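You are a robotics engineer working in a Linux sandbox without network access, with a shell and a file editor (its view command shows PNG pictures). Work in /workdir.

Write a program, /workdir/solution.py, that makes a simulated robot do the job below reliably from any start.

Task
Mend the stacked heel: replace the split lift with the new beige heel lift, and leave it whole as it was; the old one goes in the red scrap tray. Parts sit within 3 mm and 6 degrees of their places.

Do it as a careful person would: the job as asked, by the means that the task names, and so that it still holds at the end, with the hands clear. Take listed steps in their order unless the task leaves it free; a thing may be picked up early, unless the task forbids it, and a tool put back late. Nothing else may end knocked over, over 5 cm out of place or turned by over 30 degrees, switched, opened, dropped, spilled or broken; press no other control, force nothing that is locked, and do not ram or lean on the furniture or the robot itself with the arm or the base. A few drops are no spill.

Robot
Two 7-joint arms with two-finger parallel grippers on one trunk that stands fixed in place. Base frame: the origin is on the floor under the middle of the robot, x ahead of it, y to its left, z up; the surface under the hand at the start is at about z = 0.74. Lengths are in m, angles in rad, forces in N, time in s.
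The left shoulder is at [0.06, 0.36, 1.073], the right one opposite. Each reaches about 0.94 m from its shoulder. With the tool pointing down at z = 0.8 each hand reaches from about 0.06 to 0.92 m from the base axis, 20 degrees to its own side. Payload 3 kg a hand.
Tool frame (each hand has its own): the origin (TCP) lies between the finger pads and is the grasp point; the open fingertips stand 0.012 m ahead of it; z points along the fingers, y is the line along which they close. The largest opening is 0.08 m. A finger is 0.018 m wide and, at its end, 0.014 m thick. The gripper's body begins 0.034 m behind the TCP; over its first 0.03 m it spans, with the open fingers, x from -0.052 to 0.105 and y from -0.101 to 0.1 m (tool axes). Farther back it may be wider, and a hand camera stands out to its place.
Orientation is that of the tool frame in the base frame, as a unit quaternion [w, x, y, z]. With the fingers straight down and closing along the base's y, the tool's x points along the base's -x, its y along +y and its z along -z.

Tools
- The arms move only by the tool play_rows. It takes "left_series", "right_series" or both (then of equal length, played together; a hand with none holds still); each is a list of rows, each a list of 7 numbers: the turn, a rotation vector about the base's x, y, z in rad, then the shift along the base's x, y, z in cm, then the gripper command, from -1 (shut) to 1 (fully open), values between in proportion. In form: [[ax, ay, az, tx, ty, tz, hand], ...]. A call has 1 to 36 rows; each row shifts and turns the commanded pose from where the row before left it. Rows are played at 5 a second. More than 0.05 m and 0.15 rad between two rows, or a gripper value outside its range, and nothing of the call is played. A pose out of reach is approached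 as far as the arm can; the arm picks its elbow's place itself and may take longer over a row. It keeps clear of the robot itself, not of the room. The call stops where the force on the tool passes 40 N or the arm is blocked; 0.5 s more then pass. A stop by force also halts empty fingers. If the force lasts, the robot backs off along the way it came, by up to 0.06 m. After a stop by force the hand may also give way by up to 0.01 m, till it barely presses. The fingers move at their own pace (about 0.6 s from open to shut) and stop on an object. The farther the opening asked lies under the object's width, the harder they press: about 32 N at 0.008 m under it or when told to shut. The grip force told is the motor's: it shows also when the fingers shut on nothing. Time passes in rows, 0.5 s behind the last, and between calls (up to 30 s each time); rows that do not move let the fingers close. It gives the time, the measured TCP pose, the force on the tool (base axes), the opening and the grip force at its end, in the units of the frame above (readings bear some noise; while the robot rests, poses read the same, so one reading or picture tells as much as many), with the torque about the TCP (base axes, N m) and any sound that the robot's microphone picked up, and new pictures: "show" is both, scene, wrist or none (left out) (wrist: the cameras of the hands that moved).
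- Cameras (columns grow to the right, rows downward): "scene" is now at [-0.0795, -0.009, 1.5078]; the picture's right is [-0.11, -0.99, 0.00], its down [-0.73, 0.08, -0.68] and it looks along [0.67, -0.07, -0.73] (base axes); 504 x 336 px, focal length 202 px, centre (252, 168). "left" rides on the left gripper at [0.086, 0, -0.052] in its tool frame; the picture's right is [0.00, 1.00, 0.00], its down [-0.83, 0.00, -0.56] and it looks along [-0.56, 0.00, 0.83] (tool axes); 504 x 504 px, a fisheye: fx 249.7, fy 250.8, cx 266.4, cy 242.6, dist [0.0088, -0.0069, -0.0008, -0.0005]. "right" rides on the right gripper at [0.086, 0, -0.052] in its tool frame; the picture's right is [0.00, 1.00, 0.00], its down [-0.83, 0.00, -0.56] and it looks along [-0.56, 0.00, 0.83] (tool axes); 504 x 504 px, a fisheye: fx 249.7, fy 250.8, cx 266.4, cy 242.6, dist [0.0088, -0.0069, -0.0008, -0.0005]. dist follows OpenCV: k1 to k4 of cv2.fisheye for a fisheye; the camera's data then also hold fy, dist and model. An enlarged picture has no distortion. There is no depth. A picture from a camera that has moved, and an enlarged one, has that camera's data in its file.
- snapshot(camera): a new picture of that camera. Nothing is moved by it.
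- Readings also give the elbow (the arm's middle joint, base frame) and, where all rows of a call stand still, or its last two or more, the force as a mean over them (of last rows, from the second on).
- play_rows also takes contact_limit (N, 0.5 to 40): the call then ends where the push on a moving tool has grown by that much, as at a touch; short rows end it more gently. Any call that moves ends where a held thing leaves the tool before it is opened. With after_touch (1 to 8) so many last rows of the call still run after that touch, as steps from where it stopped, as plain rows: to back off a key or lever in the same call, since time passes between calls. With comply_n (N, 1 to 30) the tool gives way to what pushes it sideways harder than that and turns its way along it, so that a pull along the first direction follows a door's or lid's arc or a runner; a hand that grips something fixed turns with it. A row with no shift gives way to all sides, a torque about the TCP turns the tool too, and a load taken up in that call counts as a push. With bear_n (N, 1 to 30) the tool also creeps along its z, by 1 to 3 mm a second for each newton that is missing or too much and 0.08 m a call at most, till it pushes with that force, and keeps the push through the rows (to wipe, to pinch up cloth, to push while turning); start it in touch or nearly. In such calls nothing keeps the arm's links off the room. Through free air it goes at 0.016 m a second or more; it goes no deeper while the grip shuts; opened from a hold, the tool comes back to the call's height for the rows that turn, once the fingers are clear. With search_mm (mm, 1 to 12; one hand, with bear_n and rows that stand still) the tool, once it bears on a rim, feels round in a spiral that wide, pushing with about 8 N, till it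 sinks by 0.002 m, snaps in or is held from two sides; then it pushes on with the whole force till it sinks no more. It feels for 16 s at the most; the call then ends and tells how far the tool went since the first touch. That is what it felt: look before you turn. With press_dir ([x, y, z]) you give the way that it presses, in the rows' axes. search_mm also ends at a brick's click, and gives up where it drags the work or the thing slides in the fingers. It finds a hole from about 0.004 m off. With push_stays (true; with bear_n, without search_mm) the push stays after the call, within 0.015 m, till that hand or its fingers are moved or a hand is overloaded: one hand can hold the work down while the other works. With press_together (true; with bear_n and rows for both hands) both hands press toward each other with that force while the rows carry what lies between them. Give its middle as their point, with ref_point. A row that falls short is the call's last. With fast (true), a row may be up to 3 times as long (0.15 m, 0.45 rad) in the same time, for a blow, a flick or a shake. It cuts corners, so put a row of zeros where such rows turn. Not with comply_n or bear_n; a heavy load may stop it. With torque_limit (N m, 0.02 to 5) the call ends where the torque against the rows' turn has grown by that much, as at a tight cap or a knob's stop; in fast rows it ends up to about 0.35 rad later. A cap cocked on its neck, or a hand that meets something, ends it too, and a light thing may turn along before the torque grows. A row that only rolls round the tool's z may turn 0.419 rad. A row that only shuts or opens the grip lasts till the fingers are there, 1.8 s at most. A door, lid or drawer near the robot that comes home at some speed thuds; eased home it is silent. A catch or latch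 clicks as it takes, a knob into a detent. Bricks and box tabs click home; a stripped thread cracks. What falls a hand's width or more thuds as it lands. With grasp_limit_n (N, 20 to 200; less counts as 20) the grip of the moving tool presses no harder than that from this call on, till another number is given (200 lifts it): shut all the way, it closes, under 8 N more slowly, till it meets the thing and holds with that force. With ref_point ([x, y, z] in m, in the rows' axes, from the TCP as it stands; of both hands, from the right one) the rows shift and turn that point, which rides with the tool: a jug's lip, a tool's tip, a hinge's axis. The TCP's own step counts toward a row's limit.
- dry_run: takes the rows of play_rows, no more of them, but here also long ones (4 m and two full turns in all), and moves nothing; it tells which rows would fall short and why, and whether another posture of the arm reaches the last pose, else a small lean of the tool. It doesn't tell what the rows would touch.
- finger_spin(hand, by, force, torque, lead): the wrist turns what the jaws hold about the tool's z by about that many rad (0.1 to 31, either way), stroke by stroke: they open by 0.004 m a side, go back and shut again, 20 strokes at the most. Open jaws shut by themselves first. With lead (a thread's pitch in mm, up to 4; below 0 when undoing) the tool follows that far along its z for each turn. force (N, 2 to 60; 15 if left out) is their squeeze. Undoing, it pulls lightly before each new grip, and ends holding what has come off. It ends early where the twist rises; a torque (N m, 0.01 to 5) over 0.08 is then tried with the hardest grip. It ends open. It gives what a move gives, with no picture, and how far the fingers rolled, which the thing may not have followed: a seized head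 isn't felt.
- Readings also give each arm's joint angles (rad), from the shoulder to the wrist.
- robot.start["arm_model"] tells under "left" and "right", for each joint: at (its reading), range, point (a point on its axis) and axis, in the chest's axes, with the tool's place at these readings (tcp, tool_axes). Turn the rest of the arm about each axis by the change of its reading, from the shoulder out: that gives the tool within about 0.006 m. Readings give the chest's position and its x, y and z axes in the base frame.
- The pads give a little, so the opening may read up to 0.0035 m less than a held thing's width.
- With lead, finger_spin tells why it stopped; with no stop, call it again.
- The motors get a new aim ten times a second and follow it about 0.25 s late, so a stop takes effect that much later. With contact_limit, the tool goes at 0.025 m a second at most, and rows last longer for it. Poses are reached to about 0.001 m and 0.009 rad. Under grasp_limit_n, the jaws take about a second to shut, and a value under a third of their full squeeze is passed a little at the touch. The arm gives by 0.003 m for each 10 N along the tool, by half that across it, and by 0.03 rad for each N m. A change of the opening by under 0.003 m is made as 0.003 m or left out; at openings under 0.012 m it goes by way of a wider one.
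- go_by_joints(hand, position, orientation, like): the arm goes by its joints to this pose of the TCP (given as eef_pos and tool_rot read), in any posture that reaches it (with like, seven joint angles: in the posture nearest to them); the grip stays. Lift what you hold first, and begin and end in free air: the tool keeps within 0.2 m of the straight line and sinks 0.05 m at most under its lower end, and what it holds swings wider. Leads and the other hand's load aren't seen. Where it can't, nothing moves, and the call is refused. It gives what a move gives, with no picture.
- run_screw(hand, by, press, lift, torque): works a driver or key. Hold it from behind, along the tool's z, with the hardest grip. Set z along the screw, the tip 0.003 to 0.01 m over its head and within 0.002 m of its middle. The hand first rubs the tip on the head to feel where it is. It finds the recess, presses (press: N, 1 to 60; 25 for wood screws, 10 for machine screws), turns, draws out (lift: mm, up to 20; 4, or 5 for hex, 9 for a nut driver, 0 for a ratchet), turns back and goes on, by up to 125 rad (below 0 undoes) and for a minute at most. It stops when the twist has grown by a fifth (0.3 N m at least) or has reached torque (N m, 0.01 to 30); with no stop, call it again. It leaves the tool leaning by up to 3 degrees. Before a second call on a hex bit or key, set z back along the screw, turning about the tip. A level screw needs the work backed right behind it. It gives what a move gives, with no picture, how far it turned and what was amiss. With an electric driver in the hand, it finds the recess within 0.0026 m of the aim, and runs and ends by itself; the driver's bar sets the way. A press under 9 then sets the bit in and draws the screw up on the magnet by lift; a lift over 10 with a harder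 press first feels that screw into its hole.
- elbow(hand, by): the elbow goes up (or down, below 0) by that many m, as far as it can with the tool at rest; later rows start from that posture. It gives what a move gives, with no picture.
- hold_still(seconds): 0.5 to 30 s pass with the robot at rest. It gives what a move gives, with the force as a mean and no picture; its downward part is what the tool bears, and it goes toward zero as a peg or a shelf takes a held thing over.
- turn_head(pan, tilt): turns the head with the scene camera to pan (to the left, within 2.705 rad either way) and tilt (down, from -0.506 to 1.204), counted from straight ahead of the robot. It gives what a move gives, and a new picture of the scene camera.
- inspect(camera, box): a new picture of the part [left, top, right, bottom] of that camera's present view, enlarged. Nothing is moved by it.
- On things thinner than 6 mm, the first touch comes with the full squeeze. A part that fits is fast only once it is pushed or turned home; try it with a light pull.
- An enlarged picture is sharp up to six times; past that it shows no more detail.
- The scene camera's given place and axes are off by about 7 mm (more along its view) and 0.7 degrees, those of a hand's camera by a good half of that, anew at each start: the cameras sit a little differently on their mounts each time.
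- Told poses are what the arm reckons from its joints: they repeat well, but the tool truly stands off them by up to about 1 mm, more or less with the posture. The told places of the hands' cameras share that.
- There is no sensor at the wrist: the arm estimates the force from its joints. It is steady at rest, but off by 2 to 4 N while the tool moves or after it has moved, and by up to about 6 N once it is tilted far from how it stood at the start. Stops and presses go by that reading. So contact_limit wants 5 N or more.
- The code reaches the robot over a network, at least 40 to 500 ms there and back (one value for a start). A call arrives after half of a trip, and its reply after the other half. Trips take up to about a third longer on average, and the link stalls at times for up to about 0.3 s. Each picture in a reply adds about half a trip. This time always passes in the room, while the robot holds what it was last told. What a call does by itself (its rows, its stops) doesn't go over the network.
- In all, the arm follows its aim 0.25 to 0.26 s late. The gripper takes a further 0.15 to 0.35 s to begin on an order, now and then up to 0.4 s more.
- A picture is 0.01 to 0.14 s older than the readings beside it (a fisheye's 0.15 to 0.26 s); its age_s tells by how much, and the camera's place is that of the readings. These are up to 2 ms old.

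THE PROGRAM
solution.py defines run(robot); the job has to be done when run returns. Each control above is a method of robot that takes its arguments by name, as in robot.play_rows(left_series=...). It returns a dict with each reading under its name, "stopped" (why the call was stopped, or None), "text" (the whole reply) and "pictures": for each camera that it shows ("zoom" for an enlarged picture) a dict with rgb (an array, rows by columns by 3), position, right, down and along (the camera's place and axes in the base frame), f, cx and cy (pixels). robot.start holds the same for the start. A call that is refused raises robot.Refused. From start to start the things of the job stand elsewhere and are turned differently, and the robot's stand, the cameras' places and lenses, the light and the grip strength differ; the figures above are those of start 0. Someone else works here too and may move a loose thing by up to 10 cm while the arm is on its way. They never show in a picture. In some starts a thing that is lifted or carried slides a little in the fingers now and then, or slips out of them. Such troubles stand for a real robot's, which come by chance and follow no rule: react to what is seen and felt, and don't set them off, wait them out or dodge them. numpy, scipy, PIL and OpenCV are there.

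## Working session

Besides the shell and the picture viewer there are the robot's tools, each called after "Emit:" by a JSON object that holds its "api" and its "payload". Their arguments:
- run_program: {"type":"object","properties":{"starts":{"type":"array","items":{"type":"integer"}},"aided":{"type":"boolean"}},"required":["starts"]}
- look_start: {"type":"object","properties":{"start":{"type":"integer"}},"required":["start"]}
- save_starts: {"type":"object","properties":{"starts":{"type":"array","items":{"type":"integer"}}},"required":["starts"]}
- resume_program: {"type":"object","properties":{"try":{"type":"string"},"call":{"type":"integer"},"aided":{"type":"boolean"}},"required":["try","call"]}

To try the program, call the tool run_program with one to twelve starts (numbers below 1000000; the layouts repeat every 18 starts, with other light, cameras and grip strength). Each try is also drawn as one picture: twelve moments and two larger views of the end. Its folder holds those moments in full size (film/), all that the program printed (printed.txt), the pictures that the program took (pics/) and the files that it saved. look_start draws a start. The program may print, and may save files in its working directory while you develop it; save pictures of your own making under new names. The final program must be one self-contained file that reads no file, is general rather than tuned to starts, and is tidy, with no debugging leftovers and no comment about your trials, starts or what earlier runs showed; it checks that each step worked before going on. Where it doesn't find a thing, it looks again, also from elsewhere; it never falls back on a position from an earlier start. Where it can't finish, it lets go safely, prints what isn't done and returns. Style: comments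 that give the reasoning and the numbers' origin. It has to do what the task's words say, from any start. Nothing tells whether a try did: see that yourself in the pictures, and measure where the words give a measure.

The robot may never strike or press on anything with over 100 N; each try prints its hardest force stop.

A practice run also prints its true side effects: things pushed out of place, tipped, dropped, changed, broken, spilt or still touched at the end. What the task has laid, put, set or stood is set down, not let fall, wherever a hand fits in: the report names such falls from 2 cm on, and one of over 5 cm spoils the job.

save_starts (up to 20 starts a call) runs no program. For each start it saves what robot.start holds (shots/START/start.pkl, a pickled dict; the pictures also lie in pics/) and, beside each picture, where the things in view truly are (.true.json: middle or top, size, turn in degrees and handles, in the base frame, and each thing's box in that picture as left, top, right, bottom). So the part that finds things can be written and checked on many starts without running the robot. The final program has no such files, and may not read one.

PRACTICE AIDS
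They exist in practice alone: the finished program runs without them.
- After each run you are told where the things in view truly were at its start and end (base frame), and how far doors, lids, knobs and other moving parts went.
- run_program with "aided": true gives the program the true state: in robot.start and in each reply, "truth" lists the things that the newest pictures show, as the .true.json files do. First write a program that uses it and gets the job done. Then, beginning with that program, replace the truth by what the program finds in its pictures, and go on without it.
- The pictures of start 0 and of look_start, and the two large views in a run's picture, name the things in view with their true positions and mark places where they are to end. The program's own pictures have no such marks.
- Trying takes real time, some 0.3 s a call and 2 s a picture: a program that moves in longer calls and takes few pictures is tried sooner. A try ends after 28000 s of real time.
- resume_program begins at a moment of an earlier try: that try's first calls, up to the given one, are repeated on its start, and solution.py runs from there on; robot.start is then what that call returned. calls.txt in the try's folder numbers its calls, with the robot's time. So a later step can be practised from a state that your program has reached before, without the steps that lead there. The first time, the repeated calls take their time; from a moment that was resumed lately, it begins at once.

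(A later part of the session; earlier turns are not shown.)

```bash
cd /workdir && ls && wc -l src/* dev/hooks.py && cat dev/build.sh && cat src/a_head.py src/b_vision.py
```

```text
__pycache__
dev
pics
runs
shots
solution.py
src
start0
  126 src/a_head.py
  397 src/b_vision.py
  183 src/c_room.py
   92 src/d_arm.py
  515 src/e_job.py
   68 dev/hooks.py
 1381 total
#!/bin/bash
# build.sh [dev|clean] [extra file]
cd /workdir; cat src/[a-z]_*.py > dev/main.py
if [ "$1" = clean ]; then cp dev/main.py solution.py; else cat dev/main.py dev/hooks.py $2 > solution.py; fi
python3 -m py_compile solution.py && wc -l dev/main.py
"""Mend a stacked heel: swap its split lift for the new beige one.

The heel is a stack of D-shaped plates on two pins, closed by a push-fit rubber top piece, and the split
lift is the lowest. The right arm takes the stack off plate by plate and parks the good plates on the
bench, lays the split lift in the scrap tray, threads the new lift and the parked plates on in their old
order and presses the top piece home. The left arm only gets out of the way.

Everything is found with the right hand's camera, whose mounting error is first worked out on the heel.
Lengths are in m, angles in rad, forces in N.
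"""
from collections import namedtuple
from contextlib import suppress
from itertools import product

import cv2
import numpy as np
from scipy.optimize import least_squares
from scipy.spatial.transform import Rotation

# A plate is a half disc with straight sides that end at the flat breast. Its frame lies in the middle of
# its upper face, x toward the breast. Sizes are measured between the edges that the camera sees. The tint
# is (log red/green, log green/blue, log brightness) less the bench's, so the camera's gain and cast cancel.
Part = namedtuple("Part", "name length width tint holes")
SPLIT = Part("split lift", 0.0583, 0.0564, (-0.10, -0.24, -0.20), True)
NEW = Part("new beige lift", 0.0583, 0.0564, (0.05, 0.05, -0.08), True)
BROWN = Part("brown lift", 0.0540, 0.0529, (0.06, -0.15, -0.35), True)
CREAM = Part("cream lift", 0.0502, 0.0492, (-0.12, -0.15, 0.20), True)
RED = Part("red lift", 0.0462, 0.0461, (0.35, -0.22, -0.50), True)
TOP = Part("rubber top piece", 0.0439, 0.0441, (-0.11, -0.25, -1.05), False)
OLD_STACK = (SPLIT, BROWN, CREAM, RED, TOP)  # from the seat upward
NEW_STACK = (NEW, BROWN, CREAM, RED, TOP)
THICK = 0.008
HOLE_X, HOLE_RADIUS = 0.0089, 0.00275

BENCH_Z = 0.74  # as given; a touch on the heel refines it
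SEAT_HEIGHT, PIN_HEIGHT, HEEL_HEIGHT = 0.100, 0.137, 0.140  # over the bench, measured on the stand
PLATE_X, PLATE_HALF_WIDTH, PLATE_HEIGHT = (-0.050, 0.068), 0.054, 0.012  # its base, from the heel's axis
TRAY_SIZE = (0.140, 0.110, 0.030)
TRAY_WALL, TRAY_FLOOR = 0.006, 0.004
LEAFLET_WIDTH, LEAFLET_HEIGHT, LEAFLET_DEPTH, LEAFLET_LEAN = 0.42, 0.265, 0.193, 0.47

SHOULDER = np.array([0.06, -0.36])
DOWN = np.diag([-1.0, 1.0, -1.0])  # fingers straight down, the camera on the robot's side
UP = np.array([0.0, 0.0, 1.0])
FINGERTIP = 0.012  # ahead of the TCP
MAX_OPENING = 0.08


class Slipped(Exception):
    """The held part has left the fingers."""


class Blocked(Exception):
    """A move that should have been free has met something."""


class Stuck(Exception):
    """A step can't be done; the text says which."""


# ---------------------------------------------------------------- frames

def turn(vector):
    return Rotation.from_rotvec(vector).as_matrix()


def yawed(angle):
    return turn(angle * UP)


def turn_vector(matrix):
    return Rotation.from_matrix(matrix).as_rotvec()


def unit(vector):
    return vector / np.maximum(np.linalg.norm(vector, axis=-1, keepdims=True), 1e-12)


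def wrapped(angle):
    return (angle + np.pi) % (2 * np.pi) - np.pi


def grid(*axes):
    return np.stack(np.meshgrid(*axes, indexing="ij"), -1).reshape(-1, len(axes))


class Pose:
    """A frame with origin p and axes R; pose @ x carries a pose or points out of it into its parent."""

    def __init__(self, p=(0, 0, 0), R=None):
        self.p = np.array(p, float)
        self.R = np.eye(3) if R is None else R

    def __matmul__(self, other):
        if isinstance(other, Pose):
            return Pose(self @ other.p, self.R @ other.R)
        return np.asarray(other) @ self.R.T + self.p

    def local(self, points):
        return (np.asarray(points) - self.p) @ self.R

    def inverse(self):
        return Pose(-self.p @ self.R, self.R.T)

    def shifted(self, shift):
        return Pose(self.p + shift, self.R)

    def changed(self, by):
        """Shifted by by[:3] and turned by by[3:6], in its own axes."""
        return self @ Pose(by[:3], turn(by[3:6]))

    def at_height(self, z):
        return Pose([*self.p[:2], z], self.R)

    @property
    def yaw(self):
        return np.arctan2(self.R[1, 0] - self.R[0, 1], self.R[0, 0] + self.R[1, 1])

    @property
    def tilt(self):
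        return np.arccos(np.clip(self.R[2, 2], -1, 1))


def level(place, yaw):
    return Pose(place, yawed(yaw))


# ---------------------------------------------------------------- pictures

def blurred(image, sigma):
    return cv2.GaussianBlur(image, (0, 0), sigma)


def sampled(image, pixels):
    """The image's values at these (column, row) places; a pixel's middle lies at a half."""
    at = (pixels.reshape(len(pixels), -1, 2) - 0.5).astype(np.float32)
    values = cv2.remap(image, at[..., 0], at[..., 1], cv2.INTER_LINEAR, borderMode=cv2.BORDER_REPLICATE)
    return values.reshape(pixels.shape[:-1] + image.shape[2:])


def tint_of(logs):
    red, green, blue = np.moveaxis(logs, -1, 0)
    return np.stack([red - green, green - blue, (red + green + blue) / 3], -1)


def edge_field(logs, sigma):
    """Edge directions as doubled angles, so that light-on-dark and dark-on-light count alike.

    The length saturates at 1 just over the contrast of the bench's speckle: a faint, true edge then weighs
    almost as much as a strong, foreign one, and the speckle averages out along an outline.
    """
    soft = blurred(logs, 0.5 * sigma)
    gx, gy = (cv2.Sobel(soft, -1, *order) * sigma / 8 for order in ((1, 0), (0, 1)))
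    xx, yy, xy = (blurred((a * b).sum(2), sigma) for a, b in ((gx, gx), (gy, gy), (gx, gy)))
    return np.stack([xx - yy, 2 * xy], -1) / (xx + yy + 0.05 ** 2)[..., None]


def doubled(direction):
    x, y = np.moveaxis(unit(direction), -1, 0)
    return np.stack([x * x - y * y, 2 * x * y], -1)


class Picture:
    """A picture of the hand camera; mount is where that camera truly sits in its told frame."""

    def __init__(self, shot, mount):
        self.shot = shot
        # Logarithms make contrast the same in the hand's shadow as in full light; 10 counts tame the grain.
        self.logs = np.log(shot["rgb"].astype(np.float32) + 10)
        axes = np.stack([shot["right"], shot["down"], shot["along"]], 1)
        self.told = Pose(shot["position"], turn(turn_vector(axes)))
        self.camera = self.told @ mount

    def pixels(self, points, camera=None):
        x, y, z = np.moveaxis((camera or self.camera).local(points), -1, 0)
        shot = self.shot
        if shot.get("model") == "fisheye":
            radius = np.maximum(np.hypot(x, y), 1e-9)
            angle = np.arctan2(radius, z)
            scale = angle * np.polyval([*shot["dist"][::-1], 1], angle ** 2) / radius
        else:
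            scale = 1 / np.maximum(z, 1e-6)
        return np.stack([shot["cx"] + shot["f"] * x * scale,
                         shot["cy"] + shot.get("fy", shot["f"]) * y * scale], -1)

    def shows(self, points):
        """Whether points lie in the frame and in the lens's circle, which ends 1.15 rad off the axis."""
        pixels = self.pixels(points)
        in_frame = ((pixels > 3) & (pixels < np.array(self.logs.shape[1::-1]) - 3)).all(-1)
        return in_frame & (unit(self.camera.local(points))[..., 2] > np.cos(1.15))

    def shows_past_fingers(self, points):
        """The fingertips begin 15 degrees below the camera's axis; 12 allows for its mounting."""
        local = self.camera.local(points)
        return self.shows(points) & (local[..., 1] < np.tan(np.radians(12)) * local[..., 2])

    def from_above(self, middle, half, step):
        """The level square round middle as seen from straight above (rows along x), and its points."""
        ticks = np.arange(-half, half, step)
        points = (middle + grid(ticks, ticks, [0.0])).reshape(len(ticks), len(ticks), 3)
        return sampled(self.logs, self.pixels(points)), points


# ---------------------------------------------------------------- the plates in a picture

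def outline(part, step):
    """Points round a plate's upper face and their outward normals."""
    radius, breast = part.width / 2, part.length / 2
    centre = radius - breast
    angles = np.linspace(0.5 * np.pi, 1.5 * np.pi, int(np.pi * radius / step) + 1)[1:-1]
    rim = [(centre + radius * np.cos(a), radius * np.sin(a), np.cos(a), np.sin(a)) for a in angles]
    rim += [(x, side * radius, 0, side) for x in np.arange(centre, breast - 0.001, step) for side in (1, -1)]
    rim += [(breast, y, 1, 0) for y in np.linspace(0.002 - radius, radius - 0.002, int(part.width / step))]
    rim = np.array(rim)
    flat = np.zeros((len(rim), 1))
    return np.hstack([rim[:, :2], flat]), np.hstack([rim[:, 2:], flat])


class Edges:
    """Points on the edges of one plate or a stack of plates, in the frame of the uppermost.

    Fitting all of a stack's edges at once keeps one layer from being taken for the next.
    """

    def __init__(self, plates, step):
        points, normals = [], []
        for depth, part in enumerate(plates[::-1]):
            rim, outward = outline(part, step if depth == 0 else 2 * step)
            points += [rim - depth * THICK * UP, rim - (depth + 1) * THICK * UP]
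            normals += [outward, outward]
        upper, rims = len(points[0]), sum(map(len, points))
        if plates[-1].holes:
            angles = np.arange(0, 2 * np.pi, step / 0.004)
            spokes = np.stack([np.cos(angles), np.sin(angles), 0 * angles], 1)
            points += [HOLE_RADIUS * spokes + [x, 0, 0] for x in (-HOLE_X, HOLE_X)]
            normals += [-spokes, -spokes]
        self.points, self.normals = np.vstack(points), np.vstack(normals)
        self.tangents = np.cross(UP, self.normals)
        index = np.arange(len(self.points))
        self.on_hole, self.on_uppermost = index >= rims, index < 2 * upper
        self.on_face = (index < upper) | self.on_hole

    def in_view(self, eye):
        """Which points show from eye, or from each of several: the upper face's, and walls that face it."""
        return self.on_face | ((unit(eye[..., None, :] - self.points) * self.normals).sum(-1) > 0.12)


def likeness(tints, part):
    """From 0 to 1, how well tints (less the bench's) suit a part. Shade darkens, so only too bright counts."""
    off = tints - np.float32(part.tint)
    return np.exp(-0.5 * ((off[..., 0] / 0.13) ** 2 + (off[..., 1] / 0.11) ** 2
                          + (np.maximum(off[..., 2], 0) / 0.25) ** 2))


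def spot_plates(picture, part, bench_tint, middle, half, count=4):
    """Level poses, best first, at which something in the square round middle looks like the part."""
    step = 0.0015  # fine enough for the holes, coarse enough to forgive a slanting plate
    logs, points = picture.from_above(middle, half, step)
    field = edge_field(logs, 1.3)
    brightness = logs.mean(2)
    dots = np.clip((blurred(brightness, 3) - blurred(brightness, 0.8)) / 0.12, 0, 1)
    dots = cv2.dilate(dots, np.ones((3, 3)))
    rim, normals = outline(part, step)
    reach = int(np.hypot(part.length, part.width) / 2 / step) + 2
    scores = []
    yaws = np.radians(np.arange(0, 360, 10))
    for yaw in yaws:
        kernel = np.zeros((2 * reach + 1, 2 * reach + 1, 2), np.float32)
        cells = np.round(rim @ yawed(yaw).T / step).astype(int) + reach
        np.add.at(kernel, (cells[:, 0], cells[:, 1]), doubled((normals @ yawed(yaw).T)[:, 1::-1]) / len(rim))
        score = sum(cv2.filter2D(field[..., k], -1, kernel[..., k]) for k in range(2))
        if part.holes:
            to_hole = np.round(yawed(yaw)[:2, 0] * HOLE_X / step).astype(int)
            score += 0.25 * np.minimum(np.roll(dots, to_hole, (0, 1)), np.roll(dots, -to_hole, (0, 1)))
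        scores.append(score)
    face = blurred(likeness(tint_of(blurred(logs, 1.5)) - bench_tint, part), 0.25 * part.width / step)
    best = np.max(scores, 0) * np.sqrt(face) * picture.shows_past_fingers(points)
    peaks = np.argwhere((best == cv2.dilate(best, np.ones((15, 15)))) & (best > 0.12))
    peaks = sorted(map(tuple, peaks), key=lambda cell: -best[cell])[:count]
    return [level(points[cell], yaws[np.argmax([s[cell] for s in scores])]) for cell in peaks]


def rough_fit(picture, plates, bench_tint, guess, spread):
    """The pose near guess whose edges best follow the picture's, found by breeding random poses.

    spread holds the standard deviations of the guess: three shifts and three turns, in its own axes.
    A picture hardly tells distance, so the third shift runs along the line of sight.
    """
    random = np.random.default_rng(0)
    edges = Edges(plates, 0.004)
    inner = (edges.points - 0.002 * edges.normals)[edges.on_uppermost]
    eye = guess.local(picture.camera.p)
    slide = np.array([[1, 0, 0], [0, 1, 0], eye / eye[2]])
    per_mm = 0.001 * picture.shot["f"] / picture.camera.local(guess.p)[2]
    like = likeness(tint_of(blurred(picture.logs, 0.4 * per_mm)) - bench_tint, plates[-1]).astype(np.float32)

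    def merit(changes, field):
        axes, shifts = turn(changes[:, 3:]), changes[:, :3] @ slide

        def pixels(points):
            return picture.pixels(guess @ (points @ axes.transpose(0, 2, 1) + shifts[:, None]))

        at = pixels(edges.points)
        along = doubled(pixels(edges.points + 1e-3 * edges.tangents) - at)
        seen = edges.in_view(np.einsum("nij,ni->nj", axes, eye - shifts))
        fit = (-(sampled(field, at) * along).sum(-1) * seen).sum(1) / seen.sum(1)
        return fit * (0.3 + sampled(like, pixels(inner)).mean(1)) - 0.003 * ((changes / spread) ** 2).sum(1)

    changes = random.normal(size=(2500, 6)) * spread
    for blur_mm, jitter in ((1.2, 0.25), (0.6, 0.12), (0.3, 0.05)):
        field = edge_field(picture.logs, max(1.0, blur_mm * per_mm))
        for _ in range(3):
            best = changes[np.argsort(-merit(changes, field))[:60]]
            young = np.repeat(best, 10, 0)
            changes = np.vstack([best, young + random.normal(size=young.shape) * spread * jitter])
    return guess.changed([*(best[0, :3] @ slide), *best[0, 3:]])


class Match:
    """Model edges, each paired with the sharpest edge of a picture within about reach_px."""

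    def __init__(self, picture, plates, pose, reach_px):
        edges = Edges(plates, 0.0018)
        keep = edges.in_view(pose.local(picture.camera.p))
        self.picture, self.expected = picture, keep.sum()
        points = edges.points[keep]
        at = picture.pixels(pose @ points)
        along = unit(picture.pixels(pose @ (points + 1e-4 * edges.tangents[keep])) - at)
        across = along[:, ::-1] * [1, -1]
        steps = np.arange(-reach_px - 1.5, reach_px + 1.6, 0.5)
        patch = (at[:, None, None] + steps[:, None, None] * across[:, None, None]
                 + np.arange(-3, 4, 1.5)[:, None] * along[:, None, None])
        # The slope is taken in counts, where blur is even-sided, and scaled by the brightness round it.
        profile = sampled(blurred(np.exp(picture.logs), 1.0), patch).mean(2)
        slope = np.linalg.norm((profile[:, 2:] - profile[:, :-2]) / profile.mean(1, keepdims=True), axis=2)
        before, peak, after = slope[:, :-2], slope[:, 1:-1], slope[:, 2:]
        steps = steps[2:-2]
        merit = np.sqrt(peak) * np.exp(-0.5 * (steps / reach_px) ** 2) * (peak >= before) * (peak > after)
        pick = np.arange(len(at)), merit.argmax(1)
        bend = np.minimum(before[pick] - 2 * peak[pick] + after[pick], -1e-6)
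        offset = steps[pick[1]] + 0.25 * (before[pick] - after[pick]) / bend
        found = (merit[pick] > 0) & (peak[pick] > 0.015) & picture.shows(pose @ points)
        self.points, self.across = points[found], across[found]
        self.outward = (edges.normals * ~edges.on_hole[:, None])[keep][found]
        self.targets = (at + offset[:, None] * across)[found]

    def misses(self, pose, swell, camera=None):
        """How far, in pixels, each edge lies from the model's, when the outline is swell wider."""
        at = self.picture.pixels(pose @ (self.points + swell * self.outward), camera)
        return ((at - self.targets) * self.across).sum(1)

    def share(self, pose, swell, camera=None):
        return np.sum(np.abs(self.misses(pose, swell, camera)) < 1.0) / self.expected


# Neighbouring edge points share their errors, so each counts as if it were off by four pixels.
EDGE_WEIGHT = 0.25
# Blur and shadow move a whole outline in or out by about this much.
SWELL = 0.0002


def soft(misses):
    """Residuals whose squares follow the Cauchy loss, so that foreign edges lose their pull."""
    return EDGE_WEIGHT * np.sign(misses) * np.sqrt(0.5 * np.log1p(misses ** 2 / 0.5))


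def fit_plates(picture, plates, bench_tint, guess, spread):
    """The pose that best suits both the picture's edges and the guess, and the share of edges it meets."""
    first = guess.inverse() @ rough_fit(picture, plates, bench_tint, guess, np.array(spread))
    scale = np.array([*spread, SWELL])
    state = np.array([*first.p, *turn_vector(first.R), 0.0]) / scale
    for reach_px in (5, 3.5, 2.5, 2):
        match = Match(picture, plates, guess.changed(state * scale), reach_px)
        state = least_squares(lambda x: np.r_[x, soft(match.misses(guess.changed(x * scale), x[6] * SWELL))],
                              state, max_nfev=20).x
    pose = guess.changed(state * scale)
    return pose, np.sum(np.abs(match.misses(pose, state[6] * SWELL)) < 1.0) / match.expected


def calibrated(views, top, height_spread):
    """The camera's mount and the top piece's pose that explain all views of the heel, and the worst
    view's mean miss in pixels.

    views pairs each picture with the pose that the stack seems to have in it. When the hand turns, an
    error of the mount turns with it and the heel doesn't, which tells the two apart. Only the heel's
    height has to be known, to height_spread. The mount's spreads are a little over the told errors.
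    """
    scale = np.array([0.006] * 3 + [0.007] * 3 + [0.02, 0.02, height_spread, 0.003, 0.003, 0.2, SWELL])
    matches = [Match(picture, OLD_STACK, pose, 2.0) for picture, pose in views]
    sound = [np.abs(match.misses(pose, 0.0)) < 1.5 for match, (_, pose) in zip(matches, views)]

    def misses(values):
        return [match.misses(top.changed(values[6:]), values[12], match.picture.told.changed(values))[keep]
                for match, keep in zip(matches, sound)]

    values = scale * least_squares(lambda x: np.r_[x, EDGE_WEIGHT * np.concatenate(misses(x * scale))],
                                   np.zeros(len(scale))).x
    found = top.changed(values[6:])
    return Pose().changed(values), level(found.p, found.yaw), max(np.abs(m).mean() for m in misses(values))


def face_tint(picture, part, pose):
    face = pose @ (0.3 * part.width * grid(np.linspace(-1, 1, 9), np.linspace(-1, 1, 9), [0.0]))
    return np.median(tint_of(sampled(picture.logs, picture.pixels(face))), 0)


# ---------------------------------------------------------------- the bench and what stands on it

def ramp(values, low, high):
    return np.clip((values - low) / (high - low), 0, 1).astype(np.float32)


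def bench_tint_in(picture):
    """The bench is the yellower half of what lies under the hand. Its hue is read in its darker quarter,
    because bright pictures clip red and green."""
    logs, points = picture.from_above(np.array([*picture.camera.p[:2], BENCH_Z]), 0.24, 0.004)
    tints = tint_of(blurred(logs, 1.0))[picture.shows_past_fingers(points)]
    tints = tints[tints[:, 2] > np.percentile(tints[:, 2], 90) - 0.5]
    tints = tints[tints[:, 1] > np.median(tints[:, 1])]
    shade = tints[tints[:, 2] < np.percentile(tints[:, 2], 25)]
    return np.array([*np.median(shade[:, :2], 0), np.median(tints[:, 2])], np.float32)


def tints_in(picture, bench_tint):
    return tint_of(blurred(picture.logs, 0.7)) - bench_tint


def rectangle(x_from, x_to, half_width):
    """Points round a rectangle on the bench, each with its outward normal."""
    shares = np.linspace(0.1, 0.9, 9)
    rim = [(x_from + (x_to - x_from) * s, side * half_width, 0, 0, side, 0) for s in shares for side in (1, -1)]
    rim += [(x, (2 * s - 1) * half_width, 0, side, 0, 0) for s in shares for x, side in ((x_from, -1), (x_to, 1))]
    return rim


def find_border(picture, tints, parts_them, border, height, start, reach, turn_reach):
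    """The level pose near start that suits a thing's border best, and how well, from 0 to 1.

    parts_them(inner, outer) rates the tints just inside and outside each point of the border. A thing
    of some height hides its own foot on the sides that face away, so there its upper edge is taken.
    """
    points, normals = np.hsplit(np.array(border, float), 2)
    pose = start
    for step in (0.01, 0.002):
        turn_step = 0.7 * step / np.abs(points).max()
        ticks = np.arange(-reach, reach + step / 2, step)
        places = pose.p + grid(ticks, ticks, [0.0])
        yaws = pose.yaw + np.arange(-turn_reach, turn_reach + turn_step / 2, turn_step)
        merits = []
        for yaw in yaws:
            rim, outward = places[:, None] + points @ yawed(yaw).T, normals @ yawed(yaw).T
            rim += height * UP * (((picture.camera.p - rim) * outward).sum(-1, keepdims=True) < 0)
            margin = (0.003 + 0.6 * step) * outward
            inner, outer = (np.moveaxis(sampled(tints, picture.pixels(rim + side * margin)), -1, 0)
                            for side in (-1, 1))
            merits.append((parts_them(inner, outer) * picture.shows(rim)).mean(1))
        merits = np.array(merits)
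        best_yaw, best_place = np.unravel_index(merits.argmax(), merits.shape)
        # The margins leave a plateau of equally good poses; its middle is the answer.
        plateau = ((merits >= 0.95 * merits.max()) & (np.abs(yaws - yaws[best_yaw]) < 0.2)[:, None]
                   & (np.linalg.norm(places - places[best_place], axis=1) < 0.025))
        which_yaw, which_place = np.nonzero(plateau)
        pose = level(places[which_place].mean(0), yaws[which_yaw].mean())
        reach, turn_reach = 1.4 * step, 1.4 * turn_step
    return pose, merits.max()


def find_stand(picture, bench_tint):
    """The foot of the heel's axis, x toward the toe, from the stand's base plate; or None."""
    def steel_on_bench(inner, outer):
        grey = ramp(-inner[1] / bench_tint[1], 0.5, 0.65) * ramp(-inner[0], -0.1, 0.0) * ramp(-inner[2], -0.05, 0.1)
        return grey * ramp(outer[1] - inner[1], 0.02, 0.08) * ramp(outer[2], -0.7, -0.45)

    start = level([picture.camera.p[0] + 0.08, picture.camera.p[1] + 0.05, BENCH_Z], 0.0)
    pose, merit = find_border(picture, tints_in(picture, bench_tint), steel_on_bench,
                              rectangle(*PLATE_X, PLATE_HALF_WIDTH), PLATE_HEIGHT, start, 0.25, 0.63)
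    return pose if merit > 0.3 else None  # the shoe may hide over half of the plate's border


def find_leaflet(picture, bench_tint, stand):
    """The middle of the leaflet's foot, y toward its back, or None. It stands left of the shoe."""
    def paper_on_bench(inner, outer):
        paper = ramp(-inner[1] / bench_tint[1], 0.25, 0.45) * ramp(inner[2], -0.65, -0.45)
        return paper * ramp(outer[1] - inner[1], 0.01, 0.06) * ramp(outer[2], -0.6, -0.3)

    half = LEAFLET_WIDTH / 2
    border = [(x, 0, 0, 0, -1, 0) for x in np.linspace(0.01 - half, half - 0.01, 24)]
    border += [(side * half, s * np.sin(LEAFLET_LEAN), s * np.cos(LEAFLET_LEAN), side, 0, 0)
               for s in np.linspace(0.01, 0.08, 8) for side in (1, -1)]
    pose, merit = find_border(picture, tints_in(picture, bench_tint), paper_on_bench, border, 0.0,
                              stand @ Pose([0, 0.22, 0]), 0.2, 0.56)
    return pose if merit > 0.25 else None


def find_tray(picture, bench_tint, near, reach):
    """The middle of the tray's foot, x along its length, or None. It is the largest red thing around."""
    def red_on_bench(inner, outer):
        return ramp(inner[0], 0.2, 0.35) * ramp(inner[0] - outer[0], 0.15, 0.3)

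    tints, step = tints_in(picture, bench_tint), 0.004
    _, points = picture.from_above(near + 0.5 * TRAY_SIZE[2] * UP, reach, step)
    red = (sampled(tints, picture.pixels(points))[..., 0] > 0.25) & picture.shows(points)
    count, labels, stats, _ = cv2.connectedComponentsWithStats(red.astype(np.uint8))
    areas = stats[1:, cv2.CC_STAT_AREA] * step ** 2
    if count < 2 or areas.max() < 0.35 * TRAY_SIZE[0] * TRAY_SIZE[1]:
        return None
    middle = points[labels == 1 + areas.argmax()].mean(0)
    border = rectangle(-TRAY_SIZE[0] / 2, TRAY_SIZE[0] / 2, TRAY_SIZE[1] / 2)
    pose, merit = find_border(picture, tints, red_on_bench, border, TRAY_SIZE[2],
                              level([*middle[:2], near[2]], 0.0), 0.05, 0.5 * np.pi)
    return pose if merit > 0.5 else None


def bare_places(picture, bench_tint, stand):
    """Places round the stand with nothing but bench within 6 cm, so also that far from its edges."""
    step = 0.005
    _, points = picture.from_above(stand.p, 0.4, step)
    redder, yellower, brighter = np.moveaxis(sampled(tints_in(picture, bench_tint), picture.pixels(points)), -1, 0)
    bench = (redder < 0.2) & (yellower > -0.75 * bench_tint[1]) & (brighter > -0.55)
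    bare = cv2.medianBlur((bench & picture.shows_past_fingers(points)).astype(np.uint8), 3)
    room = step * cv2.distanceTransform(np.pad(bare, 1), cv2.DIST_L2, 5)[1:-1, 1:-1]
    return points[::3, ::3][room[::3, ::3] > 0.06]
```

```bash
cd /workdir && cat src/c_room.py src/d_arm.py
```

```text
# ---------------------------------------------------------------- room for the hand

class Solid:
    """A box from low to high in some frame, its upright edges rounded to a radius."""

    def __init__(self, frame, low, high, radius=0.0):
        self.frame = frame @ Pose(np.add(low, high) / 2)
        self.half, self.radius = np.subtract(high, low) / 2, radius

    def distance(self, points):
        over = np.abs(self.frame.local(points)) - self.half
        flat = over[..., :2] + self.radius
        side = np.linalg.norm(np.maximum(flat, 0), axis=-1) + np.minimum(flat.max(-1), 0) - self.radius
        return (np.hypot(np.maximum(side, 0), np.maximum(over[..., 2], 0))
                + np.minimum(np.maximum(side, over[..., 2]), 0))


def column(frame, x, y, radius, bottom, top):
    return Solid(frame, (x - radius, y - radius, bottom), (x + radius, y + radius, top), radius)


def stand_solids(stand, layers):
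    """Base plate, bolts, post, seat, stack, pins, the rising sole and its clamp, as measured."""
    solids = [Solid(stand, (PLATE_X[0], -PLATE_HALF_WIDTH, 0), (PLATE_X[1], PLATE_HALF_WIDTH, PLATE_HEIGHT)),
              column(stand, 0.006, 0, 0.022, 0, 0.08), column(stand, 0, 0, 0.035, 0.078, SEAT_HEIGHT),
              column(stand, 0, 0, 0.028, SEAT_HEIGHT, SEAT_HEIGHT + layers * THICK),
              Solid(stand, (-0.011, -0.002, SEAT_HEIGHT), (0.011, 0.002, PIN_HEIGHT))]
    solids += [column(stand, x, y, 0.006, 0, 0.018) for x in (-0.037, 0.056) for y in (-0.042, 0.042)]
    return solids + [Solid(stand, (x_from, -half, bottom), (x_to, half, top)) for x_from, x_to, half, bottom, top in (
        (0.0, 0.06, 0.034, 0.075, 0.103), (0.06, 0.10, 0.038, 0.080, 0.120), (0.10, 0.14, 0.047, 0.080, 0.138),
        (0.14, 0.228, 0.053, 0.085, 0.152), (0.135, 0.165, 0.068, 0.090, 0.158))]


def leaflet_solids(leaflet):
    """Its leaning face, a centimetre proud for what the picture can't tell, and the prop behind it."""
    half = LEAFLET_WIDTH / 2 + 0.01
    face = leaflet @ Pose(R=turn([-LEAFLET_LEAN, 0, 0]))
    return [Solid(face, (-half, -0.01, -0.02), (half, 0.04, LEAFLET_HEIGHT / np.cos(LEAFLET_LEAN) + 0.01)),
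            Solid(leaflet, (-half, 0.06, 0), (half, LEAFLET_DEPTH + 0.01, 0.1))]


def tray_solids(tray):
    x, y, height = TRAY_SIZE[0] / 2, TRAY_SIZE[1] / 2, TRAY_SIZE[2]
    return [Solid(tray, low, high) for low, high in (
        ((-x, -y, -0.02), (x, y, TRAY_FLOOR - 0.001)),
        ((-x, -y, 0), (TRAY_WALL - x, y, height)), ((x - TRAY_WALL, -y, 0), (x, y, height)),
        ((-x, -y, 0), (x, TRAY_WALL - y, height)), ((-x, y - TRAY_WALL, 0), (x, y, height)))]


def plate_solids(part, pose):
    x, y = part.length / 2, part.width / 2
    return [column(pose, y - x, 0, y, -THICK, 0), Solid(pose, (y - x, -y, -THICK), (x, y, 0))]


def box_skin(low, high, step):
    points = grid(*(np.linspace(a, b, int(np.ceil(abs(b - a) / step)) + 1) for a, b in zip(low, high)))
    return points[(np.isclose(points, low) | np.isclose(points, high)).any(1)]


# In the tool's frame: the gripper's body, the block behind it, the camera and the wrist.
HAND_POINTS = np.vstack([box_skin((-0.022, -0.102, -0.045), (0.022, 0.102, -0.034), 0.015),
                         box_skin((-0.033, -0.102, -0.125), (0.033, 0.102, -0.046), 0.022),
                         box_skin((-0.052, -0.015, -0.085), (-0.033, 0.015, -0.045), 0.02),
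                         box_skin((0.033, -0.016, -0.081), (0.108, 0.016, -0.046), 0.019),
                         box_skin((-0.05, -0.05, -0.27), (0.05, 0.05, -0.125), 0.05)])


def finger_points(opening):
    """Each finger is 14 mm thick at its end and 26 mm from 2.5 cm farther back."""
    rings = [grid([-0.0105, 0, 0.0105], opening / 2 + np.linspace(0, thick, 3), [z]) for z, thick in (
        (FINGERTIP, 0.014), (0.004, 0.014), (-0.005, 0.014), (-0.013, 0.021), (-0.022, 0.026), (-0.03, 0.026))]
    return np.vstack(rings + [ring * [1, -1, 1] for ring in rings])


def tool_yaw(tool):
    """The hand's turn about the vertical, within the one turn that is centred on the wrist's range.

    The last joint runs from -3.65 to 2.08 and reads the bearing from the shoulder less this turn.
    """
    middle = np.arctan2(*(tool.p[:2] - SHOULDER)[::-1]) + 0.785
    return middle + wrapped(Pose(R=tool.R @ DOWN).yaw - middle), middle


def wrist_allows(tool):
    yaw, middle = tool_yaw(tool)
    return abs(yaw - middle) < 2.6  # half the range is 2.86


def radius_of(place):
    return np.linalg.norm(place[..., :2] - SHOULDER, axis=-1)


def between(start, goal, step):
    """Poses from start to goal, turning the way that the wrist's range allows; rows may turn 0.15 rad."""
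    yaws = [tool_yaw(pose)[0] for pose in (start, goal)]
    leans = [turn_vector(pose.R @ DOWN @ yawed(-yaw)) for pose, yaw in zip((start, goal), yaws)]
    swing = abs(yaws[1] - yaws[0]) + np.linalg.norm(leans[1] - leans[0])
    count = int(np.ceil(max(np.linalg.norm(goal.p - start.p) / step, swing / 0.13, 1)))
    return [Pose(start.p + s * (goal.p - start.p),
                 turn(leans[0] + s * (leans[1] - leans[0])) @ yawed(yaws[0] + s * (yaws[1] - yaws[0])) @ DOWN)
            for s in np.linspace(0, 1, count + 1)]


def backed(tool, by):
    return tool @ Pose([0, 0, -by])


class Scene:
    """What is known of the bench and the things on it."""

    def __init__(self):
        self.bench_tint = self.stand = self.leaflet = self.tray = None
        self.bare = np.zeros((0, 3))
        self.stack = list(OLD_STACK)
        self.lying = {}  # the last seen pose of each loose part

    @property
    def bench_z(self):
        return self.stand.p[2]

    def seat(self, layer):
        """The pose of the plate that lies in this layer of the heel, the lowest being 0."""
        return self.stand @ Pose([0, 0, SEAT_HEIGHT + (layer + 1) * THICK])

    def in_tray(self, pose):
        if self.tray is None:
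            return False
        return bool(np.all(np.abs(self.tray.local(pose.p)) < np.multiply(TRAY_SIZE, [0.4, 0.4, 1])))

    def solids(self, without=None):
        solids = stand_solids(self.stand, len(self.stack))
        solids += leaflet_solids(self.leaflet) if self.leaflet else []
        solids += tray_solids(self.tray) if self.tray else []
        for part, pose in self.lying.items():
            solids += plate_solids(part, pose) if part is not without else []
        return solids

    def room(self, tools, opening, solids, load=()):
        """The least spare room of the hand over these poses, and of load, points that it carries.

        The fingers are placed to a millimetre or two; the body gets 5 mm more for its coarser model.
        """
        close = np.vstack([finger_points(opening), np.reshape(load, (-1, 3))])
        points = np.vstack([close, HAND_POINTS])
        margins = np.where(np.arange(len(points)) < len(close), 0.0, 0.005)
        world = np.array([tool @ points for tool in tools])
        gaps = np.min([solid.distance(world) for solid in solids], 0) - 0.001
        return (np.minimum(gaps, world[..., 2] - self.bench_z) - margins).min()

    def hides(self, eye, target):
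        """Whether the stand or the leaflet lies on the line of sight."""
        line = target + np.linspace(0.012, np.linalg.norm(eye - target), 60)[:, None] * unit(eye - target)
        solids = stand_solids(self.stand, len(self.stack)) + (leaflet_solids(self.leaflet) if self.leaflet else [])
        return min(solid.distance(line).min() for solid in solids) < -0.002


# A grasp is the tool's pose in the part's frame. The plain one has the pads on the straight sides, the
# camera behind the round back, and the fingertips 2 mm short of the underside so that they take one plate.
Grasp = namedtuple("Grasp", "tool opening plain")
TIP_GAP = 0.002
PLAIN = Pose([0, 0, FINGERTIP + TIP_GAP - THICK], DOWN)


def grasps_for(part):
    """Ways to pinch a plate's rim, the best first: from four sides, leaning, off centre, shallow or tight."""
    rated = []
    for quarter, lean, shift, shallow, play in product(
            range(4), (0, 0.2, -0.2, 0.4, -0.4, 0.6, 0.75), (0, 0.005, -0.005, 0.012, -0.012), (0, 0.002),
            (0.014, 0.006)):
        toward_breast = shift * (1, 0, -1, 0)[quarter]
        if abs(shift) > 0.006 and toward_breast <= 0:
            continue  # the pads would miss the widest place of the round part
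        # A leaning pad holds by its lower corner, so that corner is what lies on the middle.
        corner = 0.0105 * np.sign(lean)
        tool = (Pose(R=yawed(quarter * np.pi / 2)) @ Pose([shift, 0, TIP_GAP + shallow - THICK], turn([0, lean, 0]))
                @ Pose([-corner * min(1, abs(lean) / 0.6), 0, FINGERTIP], DOWN))
        tool = tool.shifted(UP * (0.0105 - abs(corner) * min(1, abs(lean) / 0.6)) * abs(np.sin(lean)))
        span = part.length if quarter % 2 else part.width
        cost = 3 * (quarter != 0) + 4 * abs(lean) + 100 * abs(shift) + 500 * shallow + 0.7 * (play < 0.01)
        rated.append((cost, Grasp(tool, span + play, quarter == 0 and lean == 0)))
    return [grasp for _, grasp in sorted(rated, key=lambda pair: pair[0])]


# ---------------------------------------------------------------- the arm

def pose_in(reading, hand):
    w, x, y, z = reading[hand + "_tool_rot"]
    return Pose(reading[hand + "_eef_pos"], Rotation.from_quat([x, y, z, w]).as_matrix())


def rows_along(poses, opening):
    grip = 2 * opening / MAX_OPENING - 1
    return [[*map(float, turn_vector(b.R @ a.R.T)), *map(float, 100 * (b.p - a.p)), float(grip)]
            for a, b in zip(poses, poses[1:])]


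class Arm:
    """One arm, its gripper and its camera."""

    def __init__(self, robot, hand):
        self.robot, self.hand, self.reading = robot, hand, robot.start
        self.opening = MAX_OPENING  # as asked, not as measured
        self.held = self.hold = None  # the part in the fingers and its pose in the tool's frame
        self.lens = Picture(robot.start["pictures"][hand], Pose())
        self.told_camera = self.pose.inverse() @ self.lens.told
        self.mount = Pose()

    @property
    def pose(self):
        return pose_in(self.reading, self.hand)

    @property
    def width(self):
        return self.reading[self.hand + "_width"]

    @property
    def eye(self):
        """The camera's place in the tool's frame."""
        return (self.told_camera @ self.mount).p

    def play(self, rows, **options):
        """Plays rows and tells whether all of them ran."""
        for first in range(0, len(rows), 36):
            self.reading = self.robot.play_rows(**{self.hand + "_series": rows[first:first + 36]}, **options)
            if self.held and self.width < 0.6 * self.held.width:
                raise Slipped
            if self.reading["stopped"]:
                return False
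        return True

    def stay(self, rows, **options):
        return self.play(rows_along([Pose()] * (rows + 1), self.opening), **options)

    def move(self, goal, step=0.04, **options):
        """Goes straight to goal, by step a row. Two still rows let it settle, as pictures lag behind."""
        return self.play(rows_along(between(self.pose, goal, step) + [goal] * 2, self.opening), **options)

    def settle(self, goal, step=0.04):
        """Goes to goal and takes out the millimetre that a long move leaves."""
        if not self.move(goal, step):
            raise Blocked
        for _ in range(2):
            if np.linalg.norm(self.pose.p - goal.p) > 0.0003:
                self.move(goal, step)

    def feel(self, goal, step=0.0015):
        """Creeps to goal and tells whether it met something; 6 N is just over the force reading's error."""
        return not self.move(goal, step, contact_limit=6)

    def grip(self, opening):
        self.opening = min(opening, MAX_OPENING)
        self.stay(1)

    def let_go(self, play):
        self.held = self.hold = None
        self.grip(self.width + play)

    def reaches(self, *goals):
        rows = [row for start, goal in zip((self.pose, *goals), goals)
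                for row in rows_along(between(start, goal, 1.0)[::4] + [goal], self.opening)]
        return "fall short" not in self.robot.dry_run(**{self.hand + "_series": rows})["text"]

    def snapshot(self):
        self.reading = self.robot.snapshot(camera=self.hand)
        return Picture(self.reading["pictures"][self.hand], self.mount)

    def close_up(self, target, radius):
        """An enlarged picture of what lies within radius of target, at six times at most."""
        camera = self.pose @ self.told_camera @ self.mount
        half = np.clip(self.lens.shot["f"] * radius / np.linalg.norm(target - camera.p), 42, 200)
        middle = np.clip(self.lens.pixels(target, camera), half, len(self.lens.logs) - half)
        self.reading = self.robot.inspect(camera=self.hand, box=[int(v) for v in (*(middle - half), *(middle + half))])
        return Picture(self.reading["pictures"]["zoom"], self.mount)
```

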